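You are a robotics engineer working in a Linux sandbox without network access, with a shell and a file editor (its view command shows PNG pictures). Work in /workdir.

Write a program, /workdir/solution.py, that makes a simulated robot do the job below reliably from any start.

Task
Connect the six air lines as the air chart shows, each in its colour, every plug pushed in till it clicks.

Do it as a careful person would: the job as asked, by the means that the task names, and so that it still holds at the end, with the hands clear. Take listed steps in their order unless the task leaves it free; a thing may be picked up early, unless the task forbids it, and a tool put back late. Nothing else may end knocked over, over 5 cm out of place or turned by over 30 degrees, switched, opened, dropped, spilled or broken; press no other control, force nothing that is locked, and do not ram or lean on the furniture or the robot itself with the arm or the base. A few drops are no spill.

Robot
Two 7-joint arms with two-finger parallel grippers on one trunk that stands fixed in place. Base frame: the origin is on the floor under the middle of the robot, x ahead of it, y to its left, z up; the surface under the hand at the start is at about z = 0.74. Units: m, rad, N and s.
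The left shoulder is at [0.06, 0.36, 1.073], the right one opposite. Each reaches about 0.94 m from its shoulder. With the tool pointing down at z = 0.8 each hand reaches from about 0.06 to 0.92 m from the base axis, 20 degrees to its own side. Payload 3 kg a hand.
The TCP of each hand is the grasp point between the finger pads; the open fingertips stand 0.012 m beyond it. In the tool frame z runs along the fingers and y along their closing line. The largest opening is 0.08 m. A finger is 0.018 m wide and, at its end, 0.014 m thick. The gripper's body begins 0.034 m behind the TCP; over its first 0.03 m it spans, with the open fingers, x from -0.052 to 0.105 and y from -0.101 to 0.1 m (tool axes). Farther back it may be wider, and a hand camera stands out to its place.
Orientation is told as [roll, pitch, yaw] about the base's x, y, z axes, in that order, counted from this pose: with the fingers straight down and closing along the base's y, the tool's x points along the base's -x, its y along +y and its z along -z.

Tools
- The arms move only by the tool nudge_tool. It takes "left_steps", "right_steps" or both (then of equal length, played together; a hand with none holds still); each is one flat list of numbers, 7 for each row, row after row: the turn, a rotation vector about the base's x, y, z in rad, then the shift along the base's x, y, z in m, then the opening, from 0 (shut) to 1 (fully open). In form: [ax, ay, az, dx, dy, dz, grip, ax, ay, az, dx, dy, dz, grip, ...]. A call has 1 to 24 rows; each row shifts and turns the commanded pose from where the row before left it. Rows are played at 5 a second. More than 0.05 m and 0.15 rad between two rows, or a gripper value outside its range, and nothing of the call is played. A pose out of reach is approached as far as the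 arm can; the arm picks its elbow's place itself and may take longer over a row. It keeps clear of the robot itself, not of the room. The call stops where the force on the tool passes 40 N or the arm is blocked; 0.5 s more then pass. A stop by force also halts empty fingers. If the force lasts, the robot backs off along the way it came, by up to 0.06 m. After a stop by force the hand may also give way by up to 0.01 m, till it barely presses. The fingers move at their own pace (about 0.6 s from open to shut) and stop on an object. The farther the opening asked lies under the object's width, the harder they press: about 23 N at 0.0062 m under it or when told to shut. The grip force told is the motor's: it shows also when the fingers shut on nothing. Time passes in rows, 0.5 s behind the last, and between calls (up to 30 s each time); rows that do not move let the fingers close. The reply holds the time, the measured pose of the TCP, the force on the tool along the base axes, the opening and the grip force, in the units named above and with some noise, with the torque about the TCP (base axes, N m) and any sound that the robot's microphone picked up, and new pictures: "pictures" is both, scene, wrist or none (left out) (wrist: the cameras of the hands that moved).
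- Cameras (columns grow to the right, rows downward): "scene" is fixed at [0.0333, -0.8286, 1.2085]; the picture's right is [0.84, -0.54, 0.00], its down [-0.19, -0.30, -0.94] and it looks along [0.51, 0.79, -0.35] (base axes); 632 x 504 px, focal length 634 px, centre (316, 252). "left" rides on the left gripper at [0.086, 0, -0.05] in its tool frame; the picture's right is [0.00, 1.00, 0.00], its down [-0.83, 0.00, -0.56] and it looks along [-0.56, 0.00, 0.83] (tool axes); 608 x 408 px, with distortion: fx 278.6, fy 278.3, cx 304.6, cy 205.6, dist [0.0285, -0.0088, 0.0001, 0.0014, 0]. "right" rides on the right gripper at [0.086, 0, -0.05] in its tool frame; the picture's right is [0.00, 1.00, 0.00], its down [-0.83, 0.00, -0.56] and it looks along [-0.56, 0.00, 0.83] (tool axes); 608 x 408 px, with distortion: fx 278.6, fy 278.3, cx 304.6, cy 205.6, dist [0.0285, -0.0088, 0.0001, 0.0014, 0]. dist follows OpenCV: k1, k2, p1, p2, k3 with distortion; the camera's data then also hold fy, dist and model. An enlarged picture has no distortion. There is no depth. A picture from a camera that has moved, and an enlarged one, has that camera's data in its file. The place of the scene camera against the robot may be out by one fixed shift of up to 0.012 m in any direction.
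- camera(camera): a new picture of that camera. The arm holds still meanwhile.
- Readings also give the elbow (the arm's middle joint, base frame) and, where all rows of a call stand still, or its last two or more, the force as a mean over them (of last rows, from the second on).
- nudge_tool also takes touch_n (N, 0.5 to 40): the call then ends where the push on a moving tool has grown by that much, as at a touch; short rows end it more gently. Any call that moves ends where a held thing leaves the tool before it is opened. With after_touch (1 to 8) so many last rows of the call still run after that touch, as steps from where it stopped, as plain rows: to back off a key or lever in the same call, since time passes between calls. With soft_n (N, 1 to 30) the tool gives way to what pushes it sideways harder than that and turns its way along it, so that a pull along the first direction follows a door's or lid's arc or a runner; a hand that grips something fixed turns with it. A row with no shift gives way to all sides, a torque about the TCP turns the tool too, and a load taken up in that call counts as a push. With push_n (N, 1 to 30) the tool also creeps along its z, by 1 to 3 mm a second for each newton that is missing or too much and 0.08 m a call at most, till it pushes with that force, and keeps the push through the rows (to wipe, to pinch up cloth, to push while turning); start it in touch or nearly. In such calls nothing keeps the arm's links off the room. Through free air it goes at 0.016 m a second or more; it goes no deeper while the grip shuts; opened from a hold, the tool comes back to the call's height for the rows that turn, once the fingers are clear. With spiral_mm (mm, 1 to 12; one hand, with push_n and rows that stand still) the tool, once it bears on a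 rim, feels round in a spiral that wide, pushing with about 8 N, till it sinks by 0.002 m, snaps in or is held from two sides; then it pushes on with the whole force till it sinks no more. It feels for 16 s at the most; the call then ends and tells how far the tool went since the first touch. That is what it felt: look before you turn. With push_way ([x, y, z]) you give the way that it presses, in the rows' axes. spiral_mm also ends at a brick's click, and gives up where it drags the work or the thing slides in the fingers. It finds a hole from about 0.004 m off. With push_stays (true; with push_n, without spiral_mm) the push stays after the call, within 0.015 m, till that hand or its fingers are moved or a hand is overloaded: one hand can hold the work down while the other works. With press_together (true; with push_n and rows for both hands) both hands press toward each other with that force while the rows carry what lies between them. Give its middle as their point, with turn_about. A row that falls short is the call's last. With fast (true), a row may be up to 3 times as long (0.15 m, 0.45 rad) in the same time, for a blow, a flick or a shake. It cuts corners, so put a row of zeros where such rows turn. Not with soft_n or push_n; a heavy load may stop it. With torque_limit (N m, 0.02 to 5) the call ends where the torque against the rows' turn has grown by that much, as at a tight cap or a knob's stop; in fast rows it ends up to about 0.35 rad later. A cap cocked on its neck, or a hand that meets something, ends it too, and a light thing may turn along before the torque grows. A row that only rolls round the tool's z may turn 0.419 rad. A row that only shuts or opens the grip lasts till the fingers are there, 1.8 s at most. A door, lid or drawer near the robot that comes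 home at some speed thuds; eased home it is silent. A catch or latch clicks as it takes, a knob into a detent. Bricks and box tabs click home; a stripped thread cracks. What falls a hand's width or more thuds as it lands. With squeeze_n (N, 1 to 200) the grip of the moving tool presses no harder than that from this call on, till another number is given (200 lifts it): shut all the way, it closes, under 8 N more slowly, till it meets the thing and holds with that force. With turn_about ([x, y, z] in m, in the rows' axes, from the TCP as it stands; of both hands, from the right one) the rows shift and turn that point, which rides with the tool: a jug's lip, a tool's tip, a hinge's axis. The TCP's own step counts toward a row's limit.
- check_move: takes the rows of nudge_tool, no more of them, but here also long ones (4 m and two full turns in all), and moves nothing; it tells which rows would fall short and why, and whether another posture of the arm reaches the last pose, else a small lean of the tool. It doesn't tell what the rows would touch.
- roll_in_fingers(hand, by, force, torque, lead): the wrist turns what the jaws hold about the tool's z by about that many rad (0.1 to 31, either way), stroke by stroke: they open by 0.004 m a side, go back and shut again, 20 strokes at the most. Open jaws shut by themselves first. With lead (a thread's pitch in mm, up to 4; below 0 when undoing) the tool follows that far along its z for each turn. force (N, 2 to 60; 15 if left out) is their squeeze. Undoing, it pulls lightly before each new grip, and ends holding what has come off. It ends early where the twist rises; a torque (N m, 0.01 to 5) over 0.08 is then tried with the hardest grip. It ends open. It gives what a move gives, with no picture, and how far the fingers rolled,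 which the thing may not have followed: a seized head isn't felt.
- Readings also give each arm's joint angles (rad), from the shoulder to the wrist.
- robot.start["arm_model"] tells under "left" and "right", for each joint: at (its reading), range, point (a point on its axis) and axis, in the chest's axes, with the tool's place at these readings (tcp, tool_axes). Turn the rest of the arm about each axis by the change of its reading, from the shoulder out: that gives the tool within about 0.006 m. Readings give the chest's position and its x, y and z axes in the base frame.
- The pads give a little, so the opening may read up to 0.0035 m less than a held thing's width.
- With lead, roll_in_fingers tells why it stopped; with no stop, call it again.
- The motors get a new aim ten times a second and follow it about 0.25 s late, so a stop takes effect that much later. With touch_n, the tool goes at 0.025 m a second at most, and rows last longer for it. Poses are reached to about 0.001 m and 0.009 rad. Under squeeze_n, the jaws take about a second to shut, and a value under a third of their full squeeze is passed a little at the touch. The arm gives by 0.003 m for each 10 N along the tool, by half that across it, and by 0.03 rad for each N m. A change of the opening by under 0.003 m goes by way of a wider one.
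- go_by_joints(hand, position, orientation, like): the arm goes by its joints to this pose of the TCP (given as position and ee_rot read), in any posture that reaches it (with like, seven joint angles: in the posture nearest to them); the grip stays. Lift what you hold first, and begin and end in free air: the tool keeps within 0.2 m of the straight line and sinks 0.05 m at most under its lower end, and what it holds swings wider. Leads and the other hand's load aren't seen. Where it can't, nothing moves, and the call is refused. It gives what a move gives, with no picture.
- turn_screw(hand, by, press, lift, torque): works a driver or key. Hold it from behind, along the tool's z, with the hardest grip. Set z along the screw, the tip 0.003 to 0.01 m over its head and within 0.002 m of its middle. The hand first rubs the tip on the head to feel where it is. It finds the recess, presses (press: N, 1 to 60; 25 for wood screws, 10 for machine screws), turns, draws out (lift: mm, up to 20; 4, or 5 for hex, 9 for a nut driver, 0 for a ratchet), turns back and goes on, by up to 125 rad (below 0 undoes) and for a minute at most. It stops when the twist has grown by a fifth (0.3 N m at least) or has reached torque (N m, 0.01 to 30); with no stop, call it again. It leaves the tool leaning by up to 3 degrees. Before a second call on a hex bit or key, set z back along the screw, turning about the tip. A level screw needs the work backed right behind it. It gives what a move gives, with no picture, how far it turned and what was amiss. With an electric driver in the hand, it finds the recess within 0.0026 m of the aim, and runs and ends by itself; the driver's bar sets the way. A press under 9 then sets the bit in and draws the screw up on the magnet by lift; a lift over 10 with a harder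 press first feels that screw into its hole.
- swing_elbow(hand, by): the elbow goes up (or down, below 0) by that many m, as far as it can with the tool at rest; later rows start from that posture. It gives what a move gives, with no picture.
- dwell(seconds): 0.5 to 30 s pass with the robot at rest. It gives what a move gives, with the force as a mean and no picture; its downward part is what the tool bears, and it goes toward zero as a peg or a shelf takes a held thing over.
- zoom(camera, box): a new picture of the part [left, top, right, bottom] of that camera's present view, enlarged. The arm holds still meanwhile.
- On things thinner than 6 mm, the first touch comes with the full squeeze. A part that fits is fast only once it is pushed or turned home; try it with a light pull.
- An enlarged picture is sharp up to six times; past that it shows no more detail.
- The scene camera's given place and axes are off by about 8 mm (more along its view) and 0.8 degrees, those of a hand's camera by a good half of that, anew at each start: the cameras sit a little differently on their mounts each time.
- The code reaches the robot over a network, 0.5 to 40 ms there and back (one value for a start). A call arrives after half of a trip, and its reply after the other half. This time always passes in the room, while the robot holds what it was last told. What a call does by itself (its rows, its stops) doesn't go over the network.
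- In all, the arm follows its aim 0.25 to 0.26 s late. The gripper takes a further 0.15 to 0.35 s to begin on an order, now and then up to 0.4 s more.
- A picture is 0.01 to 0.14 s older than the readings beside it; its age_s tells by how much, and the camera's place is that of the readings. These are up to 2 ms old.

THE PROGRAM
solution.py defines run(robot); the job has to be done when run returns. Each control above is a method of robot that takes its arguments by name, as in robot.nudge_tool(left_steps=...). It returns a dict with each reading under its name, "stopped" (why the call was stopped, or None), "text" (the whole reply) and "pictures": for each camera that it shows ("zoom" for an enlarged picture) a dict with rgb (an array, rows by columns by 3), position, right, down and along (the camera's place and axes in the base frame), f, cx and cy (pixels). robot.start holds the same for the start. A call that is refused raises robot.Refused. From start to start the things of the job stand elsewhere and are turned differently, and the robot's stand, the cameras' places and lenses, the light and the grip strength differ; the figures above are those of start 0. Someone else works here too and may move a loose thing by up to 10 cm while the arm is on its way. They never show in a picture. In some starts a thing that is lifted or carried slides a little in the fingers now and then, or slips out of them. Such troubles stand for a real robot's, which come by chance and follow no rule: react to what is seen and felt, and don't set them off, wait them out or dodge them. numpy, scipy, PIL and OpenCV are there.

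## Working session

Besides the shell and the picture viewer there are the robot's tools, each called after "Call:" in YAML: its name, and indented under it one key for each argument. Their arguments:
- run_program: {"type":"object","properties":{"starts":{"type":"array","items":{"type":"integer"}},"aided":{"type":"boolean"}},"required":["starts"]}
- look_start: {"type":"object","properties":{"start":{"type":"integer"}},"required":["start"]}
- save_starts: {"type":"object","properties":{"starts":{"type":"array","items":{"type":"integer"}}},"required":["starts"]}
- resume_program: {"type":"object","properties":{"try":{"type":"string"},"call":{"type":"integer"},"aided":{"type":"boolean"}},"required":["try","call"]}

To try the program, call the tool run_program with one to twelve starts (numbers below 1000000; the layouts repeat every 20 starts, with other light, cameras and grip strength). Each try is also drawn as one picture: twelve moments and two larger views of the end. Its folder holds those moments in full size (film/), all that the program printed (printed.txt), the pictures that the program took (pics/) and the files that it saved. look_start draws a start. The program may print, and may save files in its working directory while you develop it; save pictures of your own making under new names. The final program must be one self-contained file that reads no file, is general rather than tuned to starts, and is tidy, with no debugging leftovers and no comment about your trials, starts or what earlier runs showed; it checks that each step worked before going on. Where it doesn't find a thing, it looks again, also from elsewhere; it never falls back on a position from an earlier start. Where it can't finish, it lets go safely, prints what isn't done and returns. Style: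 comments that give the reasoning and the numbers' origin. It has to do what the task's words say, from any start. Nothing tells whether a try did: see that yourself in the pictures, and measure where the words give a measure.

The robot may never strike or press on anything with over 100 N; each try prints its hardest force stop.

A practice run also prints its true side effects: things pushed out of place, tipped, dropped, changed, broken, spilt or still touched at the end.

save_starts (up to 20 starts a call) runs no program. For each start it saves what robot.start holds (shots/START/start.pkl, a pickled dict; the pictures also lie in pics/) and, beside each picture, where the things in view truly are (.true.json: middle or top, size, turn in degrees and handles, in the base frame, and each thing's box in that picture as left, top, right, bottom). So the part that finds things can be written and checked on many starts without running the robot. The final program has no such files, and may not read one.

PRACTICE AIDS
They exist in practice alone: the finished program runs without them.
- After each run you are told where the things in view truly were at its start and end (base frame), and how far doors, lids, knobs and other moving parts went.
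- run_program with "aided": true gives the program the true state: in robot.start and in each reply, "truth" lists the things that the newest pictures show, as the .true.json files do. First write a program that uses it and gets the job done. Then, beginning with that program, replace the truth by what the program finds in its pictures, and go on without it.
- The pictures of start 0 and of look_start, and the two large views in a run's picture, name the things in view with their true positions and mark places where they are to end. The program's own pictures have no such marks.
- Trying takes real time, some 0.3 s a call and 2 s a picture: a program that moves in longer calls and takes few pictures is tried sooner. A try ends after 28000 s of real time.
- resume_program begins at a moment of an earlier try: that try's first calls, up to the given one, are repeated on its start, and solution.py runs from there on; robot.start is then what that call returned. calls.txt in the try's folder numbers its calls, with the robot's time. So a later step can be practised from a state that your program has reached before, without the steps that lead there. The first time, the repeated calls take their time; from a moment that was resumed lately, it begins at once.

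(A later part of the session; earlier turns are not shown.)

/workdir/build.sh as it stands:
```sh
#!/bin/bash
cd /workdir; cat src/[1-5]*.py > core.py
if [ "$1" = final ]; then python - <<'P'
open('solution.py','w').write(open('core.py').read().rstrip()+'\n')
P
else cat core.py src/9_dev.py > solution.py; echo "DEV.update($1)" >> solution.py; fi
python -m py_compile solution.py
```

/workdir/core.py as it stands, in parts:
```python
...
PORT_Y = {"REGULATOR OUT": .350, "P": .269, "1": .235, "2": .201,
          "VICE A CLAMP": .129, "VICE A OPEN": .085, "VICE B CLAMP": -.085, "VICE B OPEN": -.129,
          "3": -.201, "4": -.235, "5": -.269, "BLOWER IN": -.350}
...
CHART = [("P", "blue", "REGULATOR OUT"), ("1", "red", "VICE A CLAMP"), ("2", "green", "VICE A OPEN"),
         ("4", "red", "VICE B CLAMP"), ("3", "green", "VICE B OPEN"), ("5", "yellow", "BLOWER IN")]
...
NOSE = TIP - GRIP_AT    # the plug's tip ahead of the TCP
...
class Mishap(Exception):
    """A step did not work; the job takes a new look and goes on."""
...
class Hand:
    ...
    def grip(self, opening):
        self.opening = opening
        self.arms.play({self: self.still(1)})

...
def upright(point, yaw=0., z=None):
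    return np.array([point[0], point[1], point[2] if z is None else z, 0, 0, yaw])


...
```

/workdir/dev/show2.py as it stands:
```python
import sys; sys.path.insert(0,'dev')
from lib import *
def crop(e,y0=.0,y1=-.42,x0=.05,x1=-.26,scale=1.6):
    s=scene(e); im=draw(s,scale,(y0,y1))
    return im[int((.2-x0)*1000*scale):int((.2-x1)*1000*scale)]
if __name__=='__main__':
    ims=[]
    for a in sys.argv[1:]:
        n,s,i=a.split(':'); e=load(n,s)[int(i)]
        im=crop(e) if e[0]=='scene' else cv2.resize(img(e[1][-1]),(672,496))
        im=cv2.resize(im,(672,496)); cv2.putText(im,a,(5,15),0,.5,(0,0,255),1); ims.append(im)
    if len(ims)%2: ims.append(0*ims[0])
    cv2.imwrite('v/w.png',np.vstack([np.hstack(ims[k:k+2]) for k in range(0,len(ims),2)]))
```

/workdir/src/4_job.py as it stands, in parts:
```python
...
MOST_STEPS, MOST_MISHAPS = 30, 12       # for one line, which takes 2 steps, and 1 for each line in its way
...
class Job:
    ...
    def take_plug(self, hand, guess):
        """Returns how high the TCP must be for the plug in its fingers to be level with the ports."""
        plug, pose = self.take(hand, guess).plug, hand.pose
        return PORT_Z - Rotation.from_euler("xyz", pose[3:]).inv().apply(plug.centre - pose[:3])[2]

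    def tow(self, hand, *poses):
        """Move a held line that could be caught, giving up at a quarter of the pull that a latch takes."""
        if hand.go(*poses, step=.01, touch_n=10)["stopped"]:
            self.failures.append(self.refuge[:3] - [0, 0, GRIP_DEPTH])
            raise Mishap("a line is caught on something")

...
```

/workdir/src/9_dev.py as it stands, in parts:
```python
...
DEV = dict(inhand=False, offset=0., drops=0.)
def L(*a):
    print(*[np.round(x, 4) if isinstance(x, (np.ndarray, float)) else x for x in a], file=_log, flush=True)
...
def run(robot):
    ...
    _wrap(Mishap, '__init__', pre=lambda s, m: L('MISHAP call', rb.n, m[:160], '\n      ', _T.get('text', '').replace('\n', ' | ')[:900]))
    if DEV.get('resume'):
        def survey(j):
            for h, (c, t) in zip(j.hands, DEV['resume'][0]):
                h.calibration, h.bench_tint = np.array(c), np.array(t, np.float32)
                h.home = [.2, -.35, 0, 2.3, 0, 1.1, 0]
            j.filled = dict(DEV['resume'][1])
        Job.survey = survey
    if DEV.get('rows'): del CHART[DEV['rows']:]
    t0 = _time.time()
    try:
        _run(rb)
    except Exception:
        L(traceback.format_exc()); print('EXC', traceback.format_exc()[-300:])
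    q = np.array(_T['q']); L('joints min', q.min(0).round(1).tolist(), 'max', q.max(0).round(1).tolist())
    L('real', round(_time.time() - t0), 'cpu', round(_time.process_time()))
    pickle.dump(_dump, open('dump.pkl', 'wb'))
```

Call:
resume_program:
  try: "021_start61"
  call: 343

```text
start 61: the program ran to its end; ended at 1217 s after 187 calls; force stops 0; side effects: none; picture: runs/022_start61/film.png
truly, at the start (base frame, m): blue air line middle [0.42, 0.014, 0.748]; blue air plug middle [0.473, 0.094, 0.747], turned -59.0 degrees; blue air plug middle [0.508, 0.043, 0.747], turned -45.0 degrees; red air line middle [0.437, 0.398, 0.744]; red air plug middle [0.503, 0.474, 0.747], turned -68.0 degrees; red air plug middle [0.537, 0.39, 0.747], turned -68.0 degrees; green air line middle [0.458, 0.166, 0.744]; green air plug middle [0.507, 0.251, 0.747], turned -55.0 degrees; green air plug middle [0.56, 0.177, 0.747], turned -55.0 degrees; red air line middle [0.434, -0.097, 0.748]; red air plug middle [0.531, -0.069, 0.747], turned -101.0 degrees; red air plug middle [0.511, -0.158, 0.747], turned -101.0 degrees; green air line middle [0.352, -0.258, 0.743]; green air plug middle [0.441, -0.211, 0.747], turned -89.0 degrees; green air plug middle [0.442, -0.301, 0.747], turned -89.0 degrees; yellow air line middle [0.362, -0.051, 0.745]
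truly, at the end (base frame, m): blue air line middle [0.503, 0.309, 0.769]; blue air plug middle [0.592, 0.35, 0.776], turned -90.0 degrees; blue air plug middle [0.592, 0.269, 0.776], turned -90.0 degrees; red air line middle [0.504, 0.182, 0.767]; red air plug middle [0.592, 0.235, 0.776], turned -90.0 degrees; red air plug middle [0.592, 0.129, 0.776], turned -90.0 degrees; green air line middle [0.504, 0.147, 0.77]; green air plug middle [0.592, 0.201, 0.776], turned -90.0 degrees; green air plug middle [0.592, 0.085, 0.776], turned -90.0 degrees; red air line middle [0.508, -0.161, 0.771]; red air plug middle [0.592, -0.086, 0.776], turned -88.0 degrees; red air plug middle [0.592, -0.235, 0.776], turned -90.0 degrees; green air line middle [0.501, -0.166, 0.775]; green air plug middle [0.59, -0.129, 0.776], turned -90.0 degrees; green air plug middle [0.592, -0.201, 0.776], turned -90.0 degrees; yellow air line middle [0.503, -0.309, 0.768]
All six lines are connected.
```

```bash
cd /workdir; cut -c1-220 runs/022_start61/log.txt | grep -v "^       " | head -70
```

```text
LOOK call 1 t 803.0 dump 0 shown 12 in 3 r(-101,501,1)(-88,426,8) | g*(-82,-273,-43) | g(-91,303,-10)(-89,260,14) | b(-174,42,58)(-113,10,70) | y(-9,-452,86)(52,-447,102)
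  located ('g', [-91.8, 303.6, 5.9], -10, 0, 0.003) dump 1 []
  took call 8 left [-101.7  305.7   11.7    0.     0.  -173.8] w 0.012 [] dump 2
  lay [0.09 0.51 0.  ]
LOOK call 16 t 841.6 dump 3 shown 12 in 3 r(-101,501,1)(-88,426,7) | g*(-82,-273,-43) | g(100,512,0)(106,437,7) | b(-174,42,58)(-113,10,70) | y(-9,-453,86)(51,-447,103)
  located ('b', [-174.3, 41.7, 5.7], 58, 1, 0.009) dump 4 []
  took call 23 left [-181.3   34.9   13.7   -3.    -2.  1015.2] w 0.0123 [] dump 5
  insert call 28 left [-59.  352.   51.7  -2.    1.   -4.8] w 0.0123 [] dump 6
   call 33 ['heard: snap', 'stopped in row 19 (left hand): touch; '] {'touch_n': 17} F [-1.4, 0.9, 0.9] w 0.0123 [-20.2 349.8  42.8   3.    0.    3.2]
LOOK call 36 t 885.0 dump 7 shown 12 in 4 r(-101,501,1)(-88,426,8) | g*(-82,-272,-43) | g(100,512,0)(106,437,6) | b*(-91,209,-45) | y(-9,-452,86)(51,-446,103)
  located ('b', [-91.6, 210.1, 5.6], -45, 0, 0.007) dump 8 []
  took call 43 left [ -98.8  216.4   12.1    0.     0.  -789.8] w 0.0119 [] dump 9
  insert call 46 left [-57.6 269.   80.3   0.    0.    6.2] w 0.0119 [] dump 10
   call 51 ['heard: snap', 'stopped in row 17 (left hand): touch; '] {'touch_n': 17} F [-0.8, 0.2, -0.5] w 0.0119 [-20.4 268.9  41.3   2.    7.   -2.8]
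LOOK call 54 t 923.3 dump 11 shown 12 in 5 r(-101,501,0)(-87,426,8) | g*(-82,-272,-43) | g(100,512,-1)(106,437,7) | y(-9,-453,86)(51,-447,103)
  located ('r', [-102.0, 502.2, 5.1], 2, 1, 0.001) dump 12 []
  took call 61 left [-110.   502.1   14.1    0.    -2.    39.2] w 0.0119 [] dump 13
  insert call 66 left [-60.  234.1  48.    0.    2.   -5.8] w 0.0119 [] dump 14
   call 71 ['heard: snap', 'stopped in row 20 (left hand): touch; '] {'touch_n': 17} F [-0.2, 0.6, -0.4] w 0.0119 [-19.2 234.8  44.    2.    7.    1.2]
LOOK call 74 t 967.7 dump 15 shown 12 in 6 r*(-94,89,-47) | g*(-82,-273,-43) | g(100,512,0)(106,437,6) | y(-9,-452,87)(51,-447,103)
  located ('r', [-94.6, 89.5, 5.5], -47, 1, 0.001) dump 16 []
  took call 81 left [-100.    94.7   14.7   -4.    -5.  -827.8] w 0.0116 [] dump 17
  insert call 84 left [-57.3 130.2  77.3   2.   -2.    6.2] w 0.0116 [] dump 18
   call 89 ['heard: snap', 'stopped in row 19 (left hand): touch; '] {'touch_n': 17} F [0.1, -0.8, -1.3] w 0.0116 [-18.7 128.9  44.3  -3.    7.    1.2]
LOOK call 92 t 1007.2 dump 19 shown 12 in 7 g*(-82,-272,-43) | g(100,512,-1)(106,437,7) | y(-9,-453,86)(52,-446,103)
  located ('g', [100.6, 513.1, 5.7], 0, 1, 0.005) dump 20 []
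  took call 99 left [ 89.4 513.   12.9   2.   -2.    1.2] w 0.012 [] dump 21
  insert call 105 left [-59.5 201.4  50.5   4.   -1.    3.2] w 0.012 [] dump 22
   call 110 ['heard: snap', 'stopped in row 16 (left hand): touch; '] {'touch_n': 17} F [-2.5, 1.2, 1.1] w 0.012 [-22.1 200.8  42.3   5.    4.   -3.8]
LOOK call 113 t 1052.0 dump 23 shown 12 in 8 g*(-95,61,-46) | g*(-82,-272,-43) | y(-9,-452,86)(51,-447,103)
  located ('g', [-95.7, 61.2, 5.6], -46, 1, 0.004) dump 24 []
  took call 120 left [-101.7   68.3   12.5    3.     2.  -797.8] w 0.0119 [] dump 25
  insert call 123 left [-56.9  85.4  80.5   2.   -2.    1.2] w 0.0119 [] dump 26
   call 128 ['heard: snap', 'stopped in row 18 (left hand): touch; '] {'touch_n': 17} F [-1.4, -0.9, 0.0] w 0.0119 [-21.6  85.1  42.    2.    2.   -3.8]
LOOK call 131 t 1090.9 dump 27 shown 12 in 9 g*(-82,-272,-43) | y(-8,-452,86)(52,-446,103)
  located ('g', [-81.7, -272.8, 4.7], -43, 0, 0.001) dump 28 []
  took call 138 right [ -86.6 -265.7   13.    -5.    -2.  -744.2] w 0.0121 [] dump 29
  insert call 141 right [ -53.7 -200.    78.8    2.     4.    -2.2] w 0.0121 [] dump 30
   call 146 ['heard: snap', 'stopped in row 20 (right hand): touch; '] {'touch_n': 17} F [-0.7, -0.5, -0.6] w 0.0121 [ -18.4 -200.7   43.3    2.     7.     2.8]
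LOOK call 149 t 1131.2 dump 31 shown 12 in 10 y(-9,-453,87)(52,-447,103)
  located ('y', [-8.7, -450.9, 4.9], 87, 1, 0.002) dump 32 []
  took call 156 right [  -9.  -459.9   14.8    3.     0.  1522.8] w 0.0119 [] dump 33
  insert call 161 right [ -59.5 -269.8   50.4   -2.     0.    -0.2] w 0.0118 [] dump 34
   call 166 ['heard: snap', 'stopped in row 18 (right hand): touch; '] {'touch_n': 17} F [-0.6, 0.5, 0.5] w 0.0118 [ -20.1 -268.5   44.3   -3.     8.    -0.2]
LOOK call 169 t 1176.8 dump 35 shown 12 in 11 y*(-85,-412,-43)
  located ('y', [-85.0, -411.8, 5.8], -43, 1, 0.001) dump 36 []
  took call 176 right [ -88.7 -407.5   14.2   -2.     0.  -754.2] w 0.0114 [] dump 37
  insert call 179 right [ -56.7 -350.4   80.    -1.    -2.     0.8] w 0.0113 [] dump 38
   call 184 ['heard: snap', 'stopped in row 19 (right hand): touch; '] {'touch_n': 17} F [-0.4, 0.3, 1.3] w 0.0113 [ -16.3 -349.5   43.     5.    -5.     1.8]
LOOK call 187 t 1216.8 dump 39 shown 12 in 12 
joints min [[-0.0, -0.4, -0.6, 1.4, -0.2, 0.2, -0.7], [-0.6, -0.3, -0.0, 2.1, -0.5, 0.2, -1.7]] max [[0.9, 0.8, 0.3, 2.6, 0.6, 1.5, 1.8], [0.1, 0.6, 0.6, 2.7, 0.1, 1.5, 1.1]]
real 763 cpu 64
```

```bash
cd /workdir; python - <<'P'
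def sub(f,a,b):
    s=open(f).read(); assert s.count(a)==1,(f,a,s.count(a)); open(f,'w').write(s.replace(a,b))
sub('src/9_dev.py',"    if DEV.get('rows'): del CHART[DEV['rows']:]\n","""    if DEV.get('only'):
        _done = Job.done
        Job.done = lambda j, row: CHART.index(row) not in DEV['only'] or _done(j, row)
    if DEV.get('second'):
        globals().update(MOST_STEPS=45, MOST_MISHAPS=22)
        _second, count = Job.connect_second, {}
        def second(j, hand, grip, port):
            count[port] = count.get(port, 0) + 1
            if count[port] > DEV['second'].get(port, 0): return _second(j, hand, grip, port)
            height = j.take_plug(hand, grip)
            pose, x = hand.pose, -NOSE - .012
            way = [upright(pose, pose[5], .05), upright((min(pose[0], x - .02), pose[1], .08)), upright((x - .01, PORT_Y[port], .08)), upright((x, PORT_Y[port], height))]
            u = rng.uniform(1.3, 3); k = int(u)
            j.tow(hand, *way[:k + 1], way[k] + (u - k) * (way[k + 1] - way[k]))
            L('   INJECT', port, u, (hand.pose * 1000).round())
            hand.grip(.02); hand.grip(0)
            raise Mishap('injected')
        Job.connect_second = second
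""")
P
./build.sh "only=[3,4], second={'3':4}"
```

```text
(no output)
```

Call:
run_program:
  starts: [61,66,62,79]

```text
start 61: the program ran to its end; ended at 640 s after 248 calls; force stops 0; side effects: none; picture: runs/023_start61/film.png
truly, at the start (base frame, m): blue air line middle [0.42, 0.014, 0.748]; blue air plug middle [0.473, 0.094, 0.747], turned -59.0 degrees; blue air plug middle [0.508, 0.043, 0.747], turned -45.0 degrees; red air line middle [0.437, 0.398, 0.744]; red air plug middle [0.503, 0.474, 0.747], turned -68.0 degrees; red air plug middle [0.537, 0.39, 0.747], turned -68.0 degrees; green air line middle [0.458, 0.166, 0.744]; green air plug middle [0.507, 0.251, 0.747], turned -55.0 degrees; green air plug middle [0.56, 0.177, 0.747], turned -55.0 degrees; red air line middle [0.434, -0.097, 0.748]; red air plug middle [0.531, -0.069, 0.747], turned -101.0 degrees; red air plug middle [0.511, -0.158, 0.747], turned -101.0 degrees; green air line middle [0.352, -0.258, 0.743]; green air plug middle [0.441, -0.211, 0.747], turned -89.0 degrees; green air plug middle [0.442, -0.301, 0.747], turned -89.0 degrees; yellow air line middle [0.362, -0.051, 0.745]
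truly, at the end (base frame, m): blue air line middle [0.416, 0.029, 0.746]; blue air plug middle [0.508, -0.001, 0.747], turned 97.0 degrees; blue air plug middle [0.502, 0.071, 0.747], turned 90.0 degrees; red air line middle [0.437, 0.398, 0.744]; red air plug middle [0.503, 0.474, 0.747], turned -68.0 degrees; red air plug middle [0.537, 0.39, 0.747], turned -68.0 degrees; green air line middle [0.458, 0.166, 0.744]; green air plug middle [0.507, 0.251, 0.747], turned -55.0 degrees; green air plug middle [0.56, 0.177, 0.747], turned -55.0 degrees; red air line middle [0.507, -0.16, 0.77]; red air plug middle [0.592, -0.085, 0.776], turned -89.0 degrees; red air plug middle [0.59, -0.235, 0.776], turned -91.0 degrees; green air line middle [0.502, -0.165, 0.774]; green air plug middle [0.592, -0.129, 0.776], turned -90.0 degrees; green air plug middle [0.592, -0.201, 0.776], turned -90.0 degrees; yellow air line middle [0.568, -0.468, 0.746]
Trying again: injected.
Trying again: injected.
Trying again: the hand came down on something beside the green line.
Trying again: injected.
Trying again: the hand came down on something beside the green line.
All six lines are connected.

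start 66: the program ran to its end; ended at 815 s after 220 calls; force stops 1, the hardest at 61 N; side effects: al green2 line is still touched; picture: runs/023_start66/film.png
truly, at the start (base frame, m): blue air line middle [0.279, 0.044, 0.746]; blue air plug middle [0.371, 0.062, 0.747], turned -105.0 degrees; blue air plug middle [0.365, 0.011, 0.747], turned -84.0 degrees; red air line middle [0.381, 0.288, 0.744]; red air plug middle [0.48, 0.302, 0.747], turned -109.0 degrees; red air plug middle [0.452, 0.217, 0.747], turned -109.0 degrees; green air line middle [0.329, 0.095, 0.744]; green air plug middle [0.421, 0.134, 0.747], turned -94.0 degrees; green air plug middle [0.415, 0.044, 0.747], turned -94.0 degrees; red air line middle [0.319, -0.342, 0.744]; red air plug middle [0.373, -0.258, 0.747], turned -59.0 degrees; red air plug middle [0.419, -0.335, 0.747], turned -59.0 degrees; green air line middle [0.301, -0.49, 0.744]; green air plug middle [0.357, -0.407, 0.747], turned -61.0 degrees; green air plug middle [0.4, -0.486, 0.747], turned -61.0 degrees; yellow air line middle [0.406, -0.069, 0.744]
truly, at the end (base frame, m): blue air line middle [0.279, 0.044, 0.746]; blue air plug middle [0.371, 0.062, 0.747], turned -105.0 degrees; blue air plug middle [0.365, 0.011, 0.747], turned -84.0 degrees; red air line middle [0.381, 0.288, 0.744]; red air plug middle [0.48, 0.302, 0.747], turned -109.0 degrees; red air plug middle [0.452, 0.217, 0.747], turned -109.0 degrees; green air line middle [0.329, 0.095, 0.744]; green air plug middle [0.421, 0.134, 0.747], turned -94.0 degrees; green air plug middle [0.415, 0.044, 0.747], turned -94.0 degrees; red air line middle [0.407, -0.26, 0.768]; red air plug middle [0.492, -0.185, 0.776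], turned -89.0 degrees; red air plug middle [0.491, -0.335, 0.776], turned -91.0 degrees; green air line middle [0.401, -0.379, 0.999]; green air plug middle [0.419, -0.386, 0.892], turned -167.0 degrees; green air plug middle [0.341, -0.386, 0.934], turned -180.0 degrees; yellow air line middle [0.389, -0.611, 0.744]
Trying again: injected.
Trying again: the hand came down on something beside the green line.
Trying again: the hand came down on something beside the green line.
Trying again: a move was stopped: stopped in row 6 (right hand): the force on the tool passed its limit at 61 N (the readings are from after the stop); the commanded pose is now the measured one.
Trying again: no loose green line was found.
Trying again: no loose green line was found.
Trying again: no loose green line was found.
Trying again: no loose green line was found.
Trying again: no loose green line was found.
Trying again: no loose green line was found.
Trying again: no loose green line was found.
Trying again: no loose green line was found.
Trying again: no loose green line was found.
Trying again: no loose green line was found.
Trying again: no loose green line was found.
Trying again: no loose green line was found.
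Trying again: no loose green line was found.
Trying again: no loose green line was found.
Trying again: no loose green line was found.
Trying again: no loose green line was found.
Trying again: no loose green line was found.
Trying again: no loose green line was found.
Not done: the green line from 3 to VICE B OPEN.

start 62: the program ran to its end; ended at 965 s after 321 calls; force stops 1, the hardest at 44 N; side effects: none; picture: runs/023_start62/film.png
truly, at the start (base frame, m): blue air line middle [0.513, 0.108, 0.744]; blue air plug middle [0.599, 0.16, 0.747], turned -86.0 degrees; blue air plug middle [0.606, 0.07, 0.747], turned -86.0 degrees; red air line middle [0.545, 0.487, 0.744]; red air plug middle [0.641, 0.513, 0.747], turned -102.0 degrees; red air plug middle [0.623, 0.425, 0.747], turned -101.0 degrees; green air line middle [0.43, 0.385, 0.744]; green air plug middle [0.53, 0.398, 0.747], turned -110.0 degrees; green air plug middle [0.499, 0.313, 0.747], turned -110.0 degrees; red air line middle [0.403, -0.057, 0.743]; red air plug middle [0.499, -0.028, 0.748], turned -100.0 degrees; red air plug middle [0.483, -0.118, 0.747], turned -101.0 degrees; green air line middle [0.509, -0.224, 0.744]; green air plug middle [0.59, -0.165, 0.747], turned -81.0 degrees; green air plug middle [0.604, -0.254, 0.747], turned -81.0 degrees; yellow air line middle [0.513, -0.04, 0.744]
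truly, at the end (base frame, m): blue air line middle [0.513, 0.108, 0.744]; blue air plug middle [0.599, 0.16, 0.747], turned -86.0 degrees; blue air plug middle [0.606, 0.07, 0.747], turned -86.0 degrees; red air line middle [0.545, 0.487, 0.744]; red air plug middle [0.641, 0.513, 0.747], turned -102.0 degrees; red air plug middle [0.623, 0.425, 0.747], turned -101.0 degrees; green air line middle [0.43, 0.385, 0.744]; green air plug middle [0.53, 0.398, 0.747], turned -110.0 degrees; green air plug middle [0.499, 0.313, 0.747], turned -110.0 degrees; red air line middle [0.556, -0.114, 0.765]; red air plug middle [0.641, -0.036, 0.776], turned -88.0 degrees; red air plug middle [0.64, -0.184, 0.775], turned -91.0 degrees; green air line middle [0.553, -0.136, 0.76]; green air plug middle [0.642, -0.079, 0.776], turned -90.0 degrees; green air plug middle [0.635, -0.208, 0.749], turned -101.0 degrees; yellow air line middle [0.672, -0.491, 0.744]
Trying again: injected.
Trying again: a line is caught on something.
Trying again: a line is caught on something.
Trying again: a move was stopped: stopped in row 12 (right hand): the force on the tool passed its limit at 44 N (the readings are from after the stop); the commanded pose is now the measured one.
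Trying again: no loose green line was found.
Trying again: no loose green line was found.
Trying again: no loose green line was found.
Trying again: no loose green line was found.
Trying again: no loose green line was found.
Trying again: no loose green line was found.
Trying again: no loose green line was found.
Trying again: a line shows no place where it can be gripped.
Trying again: the hand came down on something beside the green line.
Trying again: the hand came down on something beside the green line.
Trying again: a line shows no place where it can be gripped.
Trying again: a line shows no place where it can be gripped.
Trying again: the hand came down on something beside the green line.
Trying again: a line shows no place where it can be gripped.
Trying again: the hand came down on something beside the green line.
Trying again: the hand came down on something beside the green line.
Trying again: a line shows no place where it can be gripped.
Trying again: the hand came down on something beside the green line.
Not done: the green line from 3 to VICE B OPEN.

start 79: the program ran to its end; ended at 892 s after 227 calls; force stops 1, the hardest at 47 N; side effects: al green2 line is still touched; picture: runs/023_start79/film.png
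truly, at the start (base frame, m): blue air line middle [0.504, 0.185, 0.744]; blue air plug middle [0.607, 0.199, 0.747], turned -108.0 degrees; blue air plug middle [0.565, 0.104, 0.747], turned -115.0 degrees; red air line middle [0.664, 0.492, 0.744]; red air plug middle [0.758, 0.528, 0.747], turned -96.0 degrees; red air plug middle [0.749, 0.438, 0.747], turned -96.0 degrees; green air line middle [0.521, 0.201, 0.753]; green air plug middle [0.571, 0.283, 0.747], turned -57.0 degrees; green air plug middle [0.608, 0.234, 0.748], turned -42.0 degrees; red air line middle [0.542, -0.137, 0.744]; red air plug middle [0.622, -0.077, 0.747], turned -80.0 degrees; red air plug middle [0.638, -0.166, 0.747], turned -80.0 degrees; green air line middle [0.461, -0.342, 0.744]; green air plug middle [0.554, -0.304, 0.747], turned -95.0 degrees; green air plug middle [0.547, -0.393, 0.747], turned -95.0 degrees; yellow air line middle [0.495, 0.066, 0.744]
truly, at the end (base frame, m): blue air line middle [0.504, 0.185, 0.744]; blue air plug middle [0.607, 0.199, 0.747], turned -108.0 degrees; blue air plug middle [0.565, 0.104, 0.747], turned -115.0 degrees; red air line middle [0.664, 0.492, 0.744]; red air plug middle [0.758, 0.528, 0.747], turned -96.0 degrees; red air plug middle [0.749, 0.438, 0.747], turned -96.0 degrees; green air line middle [0.521, 0.201, 0.753]; green air plug middle [0.571, 0.283, 0.747], turned -57.0 degrees; green air plug middle [0.608, 0.234, 0.748], turned -42.0 degrees; red air line middle [0.607, -0.16, 0.768]; red air plug middle [0.692, -0.085, 0.776], turned -89.0 degrees; red air plug middle [0.691, -0.235, 0.776], turned -91.0 degrees; green air line middle [0.607, -0.281, 0.995]; green air plug middle [0.605, -0.272, 0.879],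 turned 8.0 degrees; green air plug middle [0.672, -0.277, 0.947], turned -1.0 degrees; yellow air line middle [0.495, 0.066, 0.744]
Trying again: injected.
Trying again: the hand came down on something beside the green line.
Trying again: a move was stopped: stopped in row 9 (right hand): the force on the tool passed its limit at 47 N (the readings are from after the stop); the commanded pose is now the measured one.
Trying again: no loose green line was found.
Trying again: no loose green line was found.
Trying again: no loose green line was found.
Trying again: no loose green line was found.
Trying again: no loose green line was found.
Trying again: no loose green line was found.
Trying again: no loose green line was found.
Trying again: no loose green line was found.
Trying again: no loose green line was found.
Trying again: no loose green line was found.
Trying again: no loose green line was found.
Trying again: no loose green line was found.
Trying again: no loose green line was found.
Trying again: no loose green line was found.
Trying again: no loose green line was found.
Trying again: no loose green line was found.
Trying again: no loose green line was found.
Trying again: no loose green line was found.
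Trying again: no loose green line was found.
Not done: the green line from 3 to VICE B OPEN.
```

```bash
cd /workdir; for s in 61 66 62 79; do echo == $s; cut -c1-200 runs/023_start$s/log.txt | grep -v "^       " | awk '/INJECT/{f=1} f' | head -34; done
```

```text
== 61
   INJECT 3 1.336 [ -80. -244.   79.   -2.   -5.    1.]
   call 129 ['heard: thud'] {} F [0.3, 0.1, 0.8] w 0.0199 [ -79.9 -243.9   79.2   -2.    -5.     1. ]
MISHAP call 130 injected 
   UNWIND 135 right [[-0.4, -0.3, 0.1, 2.4, 0.1, 1.0, -0.3], [-1.1, -0.4, 1.3, 2.4, 0.5, 0.9, -0.1]] [[-0.4, -0.3, 0.1, 2.4, 0.1, 1.0, -0.3], [0.3, -0.2, -0.3, 2.2, -0.1, 1.1, 0.1]] None
LOOK call 136 t 360.7 dump 19 shown 12 in 3 r(-100,471,22)(-65,388,22) | g*(-51,-252,-25) | g(-95,249,34)(-43,176,34) | b(-100,69,0)(-93,-1,7) | y(-87,-399,99)(-55,-382,132)
  draw_back
  hose green [-0.1554 -0.192   0.003 ] -0.8615 0.111 [-0.1562 -0.1926  0.008  -0.7115] dump 20
  took call 142 right [-156.9 -192.6   16.2   -3.     3.  -710. ] w 0.0052  dump 20
LOOK call 148 t 392.4 dump 21 shown 12 in 3 r(-100,471,21)(-66,388,22) | g*(-74,-260,-37) | g(-95,249,34)(-43,176,34) | b(-100,70,-1)(-93,-1,6) | y(-87,-400,100)(-54,-383,132)
  draw_back
  hose green [-0.154 -0.195  0.003] -0.8097 0.091 [-0.154  -0.195   0.005  -0.8097] dump 22
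  took call 154 right [-154.8 -195.6   13.7   -2.     0.  -813. ] w 0.005  dump 22
LOOK call 160 t 422.0 dump 23 shown 12 in 3 r(-99,472,21)(-65,389,22) | g*(-90,-278,-48) | g(-95,249,34)(-43,176,34) | b(-100,70,0)(-93,-1,7) | y(-87,-399,99)(-54,-382,132)
  located ('g', [-90.2, -278.2, 5.4], -48, 1, 0.002) dump 24 []
  took call 166 right [ -97.1 -271.2   12.9    5.     2.  -839. ] w 0.0122  dump 24
   INJECT 3 1.6534 [ -69. -225.   78.    2.    4.    2.]
MISHAP call 170 injected 
LOOK call 175 t 457.8 dump 25 shown 12 in 3 r(-100,472,22)(-66,389,22) | g*(-52,-261,-28) | g(-96,249,34)(-43,176,34) | b(-100,69,-1)(-93,-3,7) | y(-87,-400,99)(-54,-383,132)
  located ('g', [-52.9, -260.9, 5.6], -28, 0, 0.001) dump 26 []
   call 180 ['stopped in row 4 (right hand): touch; '] {'touch_n': 4} F [-2.2, 0.0, 9.2] w 0.0239 [ -60.4 -256.1   37.2   19.    -4.  -488. ]
MISHAP call 180 the hand came down on something beside the green line 
LOOK call 184 t 480.4 dump 27 shown 12 in 3 r(-100,472,21)(-66,389,22) | g*(-52,-261,-28) | g(-95,249,34)(-43,176,34) | b(-100,70,-1)(-94,-3,7) | y(-87,-399,99)(-54,-383,132)
  draw_back
  hose green [-0.1524 -0.198   0.003 ] -0.8328 0.106 [-0.1532 -0.1987  0.007  -0.8328] dump 28
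  took call 190 right [-153.8 -197.1   14.     0.    -2.  -827. ] w 0.005  dump 28
LOOK call 196 t 511.1 dump 29 shown 12 in 3 r(-100,472,22)(-65,389,22) | g*(-86,-271,-45) | g(-95,249,34)(-43,176,34) | b(-100,70,-1)(-94,-3,7) | y(-87,-399,100)(-54,-383,132)
  located ('g', [-86.9, -270.7, 5.7], -44, 1, 0.002) dump 30 []
  took call 202 right [ -92.2 -264.4   12.5    0.     2.  -769. ] w 0.0121  dump 30
   INJECT 3 1.4902 [ -74. -233.   79.   -2.    0.    1.]
MISHAP call 206 injected 
LOOK call 211 t 545.3 dump 31 shown 12 in 3 r(-100,471,22)(-66,388,22) | g*(-53,-261,-29) | g(-95,249,34)(-43,176,34) | b(-100,70,-1)(-94,-1,7) | y(-87,-399,100)(-54,-383,133)
  located ('g', [-53.2, -261.0, 5.6], -29, 0, 0.002) dump 32 []
   call 216 ['stopped in row 3 (right hand): touch; '] {'touch_n': 4} F [-4.1, -1.9, 10.0] w 0.0238 [ -59.4 -255.4   36.8   17.     0.  -508. ]
MISHAP call 216 the hand came down on something beside the green line 
== 66
   INJECT 3 2.3222 [ -53. -201.   68.   -2.   -3.   -1.]
MISHAP call 88 injected 
   UNWIND 93 right [[0.0, -0.7, -0.0, 2.7, -0.0, 1.1, -0.0], [-1.2, -1.2, 1.2, 2.6, 1.1, 1.4, -0.6]] [[0.0, -0.7, -0.0, 2.7, -0.0, 1.1, -0.0], [0.0, -0.5, -0.2, 2.5, -0.1, 1.1, -0.1]] None
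LOOK call 94 t 255.6 dump 14 shown 12 in 3 r(-22,402,-19)(-51,317,-19) | g(-82,234,-4)(-88,144,-4)<b | g*(-11,-202,8) | b(-131,162,-15)(-137,111,6) | y(-27,-476,-6)(-24,-549,2)
  draw_back
  hose green [-0.0535 -0.2096  0.003 ] 0.1497 0.031 [-0.0536 -0.2086  0.019   0.1497] dump 15
   call 99 ['stopped in row 8 (right hand): touch; '] {'touch_n': 4} F [0.3, 0.7, 0.8] w 0.017 [ -52.3 -207.3   30.8    2.    -3.   146.9]
MISHAP call 99 the hand came down on something beside the green line 
LOOK call 103 t 278.8 dump 16 shown 12 in 3 r(-23,403,-18)(-51,318,-18) | g(-82,235,-4)(-89,145,-4)<b | g*(-12,-201,0) | b(-131,162,-13)(-137,112,6) | y(-27,-476,-6)(-24,-549,2)
  draw_back
  hose green [-0.0745 -0.2025  0.003 ] -0.0001 0.051 [-0.0745 -0.2105  0.022   0.1499] dump 17
   call 108 ['stopped in row 7 (right hand): touch; '] {'touch_n': 4} F [-0.5, 0.4, 2.5] w 0.017 [ -74.4 -210.5   35.1    0.    -3.   152.9]
MISHAP call 108 the hand came down on something beside the green line 
LOOK call 112 t 301.6 dump 18 shown 12 in 3 r(-23,402,-19)(-51,317,-18) | g(-82,234,-5)(-89,144,-4)<b | g*(-14,-201,4) | b(-131,162,-14)(-137,112,5) | y(-27,-475,-6)(-24,-549,1)
  draw_back
  hose green [-0.1506 -0.18    0.003 ] 1.8401 0.136 [-0.1516 -0.1803  0.03    1.5401] dump 19
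  took call 118 right [-151.9 -180.    36.2   -3.     2.  1542.9] w 0.0052  dump 19
   call 122 ['stopped in row 8 (right hand): touch; '] {'touch_n': 4} F [-1.0, -0.3, 1.1] w 0.0052 [-146.3 -154.    17.9   -1.    -7.   855.9]
   call 125 ['heard: pop', 'stopped in row 6 (right hand): the force on the tool passed its limit at 61 N (the readings are from after the stop); '] {} F [0.6, -4.0, -0.2] w 0.004 [-98.2 330.2 323.   
MISHAP call 125 a move was stopped: stopped in row 6 (right hand): the force on the tool passed its limit at 61 N (the readings are from after the stop); the commanded pose is  
LOOK call 130 t 354.8 dump 20 shown 10 in 2 r(-23,402,-19)(-51,317,-18) | r* | r* | g(-82,234,-4)(-88,144,-5)<b | b(-131,161,-15)(-137,111,5) | y(-27,-476,-6)(-24,-549,1)
MISHAP call 130 no loose green line was found 
LOOK call 135 t 378.5 dump 21 shown 10 in 2 r(-23,402,-18)(-51,317,-18) | g(-82,234,-4)(-89,144,-4)<b | b(-131,162,-13)(-137,112,5) | y(-28,-476,-7)(-24,-549,1)
MISHAP call 135 no loose green line was found 
LOOK call 140 t 404.7 dump 22 shown 10 in 2 r(-23,403,-19)(-51,317,-18) | g(-82,234,-4)(-89,144,-4)<b | b(-131,162,-14)(-137,112,6) | y(-27,-476,-6)(-24,-549,1)
MISHAP call 140 no loose green line was found 
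LOOK call 145 t 431.2 dump 23 shown 10 in 2 r(-22,402,-19)(-51,317,-18) | r* | r* | g(-82,234,-4)(-88,144,-4)<b | b(-131,162,-15)(-137,111,5) | y(-27,-476,-6)(-24,-549,1)
MISHAP call 145 no loose green line was found 
LOOK call 150 t 456.7 dump 24 shown 10 in 2 r(-23,403,-18)(-51,317,-18) | g(-82,234,-4)(-89,144,-4)<b | b(-130,162,-13)(-137,112,4) | y(-28,-476,-7)(-24,-549,1)
MISHAP call 150 no loose green line was found 
LOOK call 155 t 481.8 dump 25 shown 10 in 2 r(-23,403,-19)(-51,318,-18) | g(-82,234,-4)(-88,144,-4)<b | b(-131,162,-14)(-137,112,6) | y(-27,-476,-7)(-24,-549,0)
MISHAP call 155 no loose green line was found 
LOOK call 160 t 507.2 dump 26 shown 10 in 2 r(-23,402,-19)(-51,317,-19) | g(-82,234,-4)(-89,144,-4)<b | b(-131,162,-14)(-137,112,5) | y(-27,-475,-6)(-24,-549,2)
MISHAP call 160 no loose green line was found 
== 62
   INJECT 3 2.8929 [ -47. -201.   49.   -3.    0.    4.]
MISHAP call 114 injected 
   UNWIND 116 left [[1.0, -0.4, -1.2, 2.2, -0.5, 1.1, 0.0], [-0.4, 0.8, 0.8, 2.0, -0.9, 0.7, 0.9]] [[-0.0, -0.0, -0.0, 2.0, 0.0, 1.1, -0.1], [-0.4, 0.8, 0.8, 2.0, -0.9, 0.7, 0.9]] None
   UNWIND 120 right [[-0.0, -0.0, -0.0, 2.0, 0.0, 1.1, -0.1], [-0.7, 0.4, 1.2, 2.0, -0.5, 1.0, 0.7]] [[-0.0, -0.0, -0.0, 2.0, 0.0, 1.1, -0.1], [-0.0, -0.0, 0.1, 2.0, -0.0, 1.1, 0.1]] None
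LOOK call 121 t 333.2 dump 17 shown 12 in 3 r(-12,461,-13)(-29,373,-12) | g(-123,346,-20)(-154,262,-20) | g*(-25,-221,-5) | b(-52,109,4)(-46,19,4) | y(-20,-450,87)(55,-454,94)
  draw_back
  hose green [-0.1559 -0.183   0.003 ] 1.9132 0.131 [-0.1578 -0.1837  0.035   1.7632] dump 18
  took call 127 right [-157.7 -183.1   41.7   -2.     0.  1759.8] w 0.0051  dump 18
   call 128 ['stopped in row 10 (right hand): touch; '] {'touch_n': 10} F [5.9, 2.4, -4.2] w 0.0052 [-152.8 -183.2  115.7   -7.     2.  1748.8]
MISHAP call 128 a line is caught on something 
LOOK call 137 t 374.6 dump 19 shown 12 in 3 r(-12,462,-12)(-30,374,-11) | g(-123,347,-20)(-154,262,-19) | g*(-18,-207,-8) | b(-53,109,4)(-46,19,4) | y(-20,-450,87)(54,-456,97)
  draw_back
  hose green [-0.1557 -0.1665  0.003 ] 1.9543 0.136 [-0.1603 -0.1684  0.03    1.6543] dump 20
  took call 143 right [-159.6 -169.1   36.8    5.    -1.  1652.8] w 0.0054  dump 20
   call 144 ['stopped in row 8 (right hand): touch; '] {'touch_n': 10} F [8.4, 2.1, -2.8] w 0.0055 [-157.3 -168.4  102.1    2.    -2.  1648.8]
MISHAP call 144 a line is caught on something 
   call 151 ['stopped in row 5 (right hand): touch; '] {'touch_n': 6} F [0.5, -0.8, 0.5] w 0.0161 [-159.7 -170.9   98.3    0.     2.  1649.8]
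LOOK call 154 t 416.1 dump 21 shown 12 in 3 r(-12,462,-12)(-30,374,-12) | g(-123,347,-19)(-154,262,-20) | g*(-22,-205,-8) | b(-53,109,4)(-46,19,3) | y(-20,-450,88)(55,-454,95)
  draw_back
  hose green [-0.064  -0.1992  0.003 ] -0.1136 0.031 [-0.0643 -0.2022  0.017  -0.1136] dump 22
  took call 160 right [ -63.1 -202.7   24.6    7.     0.  -113.2] w 0.0054  dump 22
LOOK call 167 t 450.1 dump 23 shown 12 in 3 r(-12,461,-12)(-29,373,-12) | g(-123,346,-19)(-154,262,-20) | g*(-14,-191,1)<r | b(-52,109,4)(-46,19,4) | y(-20,-450,88)(55,-454,95)
  draw_back
  hose green [-0.0565 -0.1934  0.003 ] 0.0566 0.031 [-0.0566 -0.1924  0.007   0.0566] dump 24
  took call 173 right [ -56.4 -193.1   12.6    0.     0.    57.8] w 0.005  dump 24
   call 180 ['heard: pop', 'stopped in row 12 (right hand): the force on the tool passed its limit at 44 N (the readings are from after the stop); '] {} F [0.3, -0.4, -0.3] w 0.0036 [-95.  274.8 322.2
MISHAP call 180 a move was stopped: stopped in row 12 (right hand): the force on the tool passed its limit at 44 N (the readings are from after the stop); the commanded pose is 
LOOK call 185 t 506.3 dump 25 shown 10 in 2 r(-12,461,-12)(-30,373,-12) | g(-123,346,-21)(-153,262,-19) | b(-53,109,3)(-46,20,4) | y(-20,-450,88)(56,-455,94)
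MISHAP call 185 no loose green line was found 
LOOK call 190 t 532.9 dump 26 shown 10 in 2 r(-12,462,-12)(-29,374,-11) | g(-123,347,-20)(-154,262,-19) | b(-53,109,4)(-46,20,4) | y(-20,-454,88)(55,-455,95)
MISHAP call 190 no loose green line was found 
LOOK call 195 t 560.8 dump 27 shown 10 in 2 r(-12,462,-12)(-30,374,-12) | g(-123,346,-20)(-154,262,-20) | b(-52,109,5)(-46,19,4) | y(-19,-450,87)(56,-455,94)
MISHAP call 195 no loose green line was found 
LOOK call 200 t 588.8 dump 28 shown 10 in 2 r(-12,461,-12)(-30,373,-12) | g(-123,346,-21)(-154,262,-19) | b(-52,109,4)(-46,20,4) | y(-20,-450,88)(56,-454,94)
== 79
   INJECT 3 1.8431 [ -61. -211.   80.   -4.   -5.   -2.]
MISHAP call 83 injected 
LOOK call 90 t 250.6 dump 13 shown 12 in 3 r(55,528,-5)(45,438,-7) | g(-131,283,32)(-94,234,49) | g*(-11,-214,-1) | b(-94,200,-19)(-136,104,-25)<g | y(-111,82,-21)(-139,-2,-20)
  draw_back
  hose green [-0.0535 -0.213   0.003 ] 0.0 0.031 [-0.0535 -0.215   0.02    0.    ] dump 14
   call 95 ['stopped in row 5 (right hand): touch; '] {'touch_n': 4} F [-2.5, -0.5, 5.4] w 0.0167 [ -52.3 -215.5   42.5    2.     0.    -6.6]
MISHAP call 95 the hand came down on something beside the green line 
LOOK call 100 t 281.1 dump 15 shown 12 in 3 r(55,527,-6)(46,438,-6) | g(-131,283,33)(-94,234,49) | g*(-15,-214,-2) | b(-94,200,-19)(-136,104,-25)<g | y(-111,81,-20)(-139,-3,-19)
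  draw_back
  hose green [-0.1506 -0.18    0.003 ] 1.8393 0.136 [-0.1516 -0.1803  0.032   1.5393] dump 16
  took call 106 right [-150.4 -180.9   40.1    0.     0.  1539.4] w 0.005  dump 16
   call 109 ['stopped in row 8 (right hand): touch; '] {'touch_n': 4} F [-0.9, 0.3, 0.0] w 0.005 [-146.3 -152.1   18.2    0.    -2.   986.4]
LOOK call 114 t 331.2 dump 17 shown 11 in 3 r(55,527,-6)(46,438,-6) | g(-132,283,33)(-94,234,49) | g* | b(-94,200,-19)(-136,104,-25)<g | y(-111,82,-21)(-139,-3,-19)
  draw_back
  hose green [-0.1584 -0.1785  0.003 ] -0.822 0.141 [-0.1621 -0.1819  0.033  -0.822 ] dump 18
  took call 120 right [-161.5 -182.4   39.3   -2.     0.  -827.6] w 0.005  dump 18
   call 124 ['stopped in row 8 (right hand): touch; '] {'touch_n': 4} F [-0.9, -0.1, 0.6] w 0.0051 [ -136.3  -165.7    18.2     3.     -7.  -1507.6]
   call 127 ['heard: pop', 'stopped in row 9 (right hand): the force on the tool passed its limit at 47 N (the readings are from after the stop); '] {} F [-0.7, -0.7, 0.6] w 0.0038 [-111.4  359.9  331
MISHAP call 127 a move was stopped: stopped in row 9 (right hand): the force on the tool passed its limit at 47 N (the readings are from after the stop); the commanded pose is  
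LOOK call 132 t 386.7 dump 19 shown 10 in 2 r(55,527,-6)(46,438,-6) | g(-131,282,33)(-94,234,49) | b(-94,200,-19)(-136,104,-25)<g | y(-110,81,-21)(-139,-3,-19)
MISHAP call 132 no loose green line was found 
LOOK call 137 t 414.1 dump 20 shown 10 in 2 r(55,527,-6)(46,438,-6) | g(-131,283,33)(-94,234,49) | b(-94,200,-19)(-136,104,-25)<g | y(-110,81,-21)(-139,-3,-19)
MISHAP call 137 no loose green line was found 
LOOK call 142 t 440.4 dump 21 shown 10 in 2 r(55,528,-6)(46,438,-5) | g(-131,283,33)(-94,234,49) | b(-93,200,-18)(-136,104,-25)<g | y(-111,82,-21)(-139,-3,-19)
MISHAP call 142 no loose green line was found 
LOOK call 147 t 466.9 dump 22 shown 10 in 2 r(55,527,-6)(46,438,-6) | g(-131,282,33)(-94,234,49) | b(-94,200,-18)(-136,104,-25)<g | y(-111,81,-21)(-139,-3,-19)
MISHAP call 147 no loose green line was found 
LOOK call 152 t 495.4 dump 23 shown 10 in 2 r(55,527,-6)(46,438,-6) | g(-131,283,33)(-94,234,49) | b(-94,200,-18)(-136,104,-25)<g | y(-111,82,-20)(-139,-3,-19)
MISHAP call 152 no loose green line was found 
LOOK call 157 t 521.0 dump 24 shown 10 in 2 r(55,527,-6)(46,438,-6) | g(-132,282,32)(-94,234,49) | b(-94,200,-19)(-136,104,-25)<g | y(-111,81,-20)(-139,-3,-19)
MISHAP call 157 no loose green line was found 
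LOOK call 162 t 545.6 dump 25 shown 10 in 2 r(55,527,-6)(46,438,-6) | g(-131,282,32)(-94,234,49) | b(-94,200,-18)(-136,104,-25)<g | y(-110,81,-20)(-139,-3,-19)
MISHAP call 162 no loose green line was found 
LOOK call 167 t 572.9 dump 26 shown 10 in 2 r(55,528,-6)(46,438,-6) | g(-131,283,32)(-94,234,48) | b(-94,200,-18)(-136,104,-25)<g | y(-111,82,-21)(-139,-3,-19)
```

```bash
cd /workdir; python dev/show2.py 23:62:21 23:62:22 23:62:23 23:62:24 23:79:17 23:79:19
```

```text
(no output)
```

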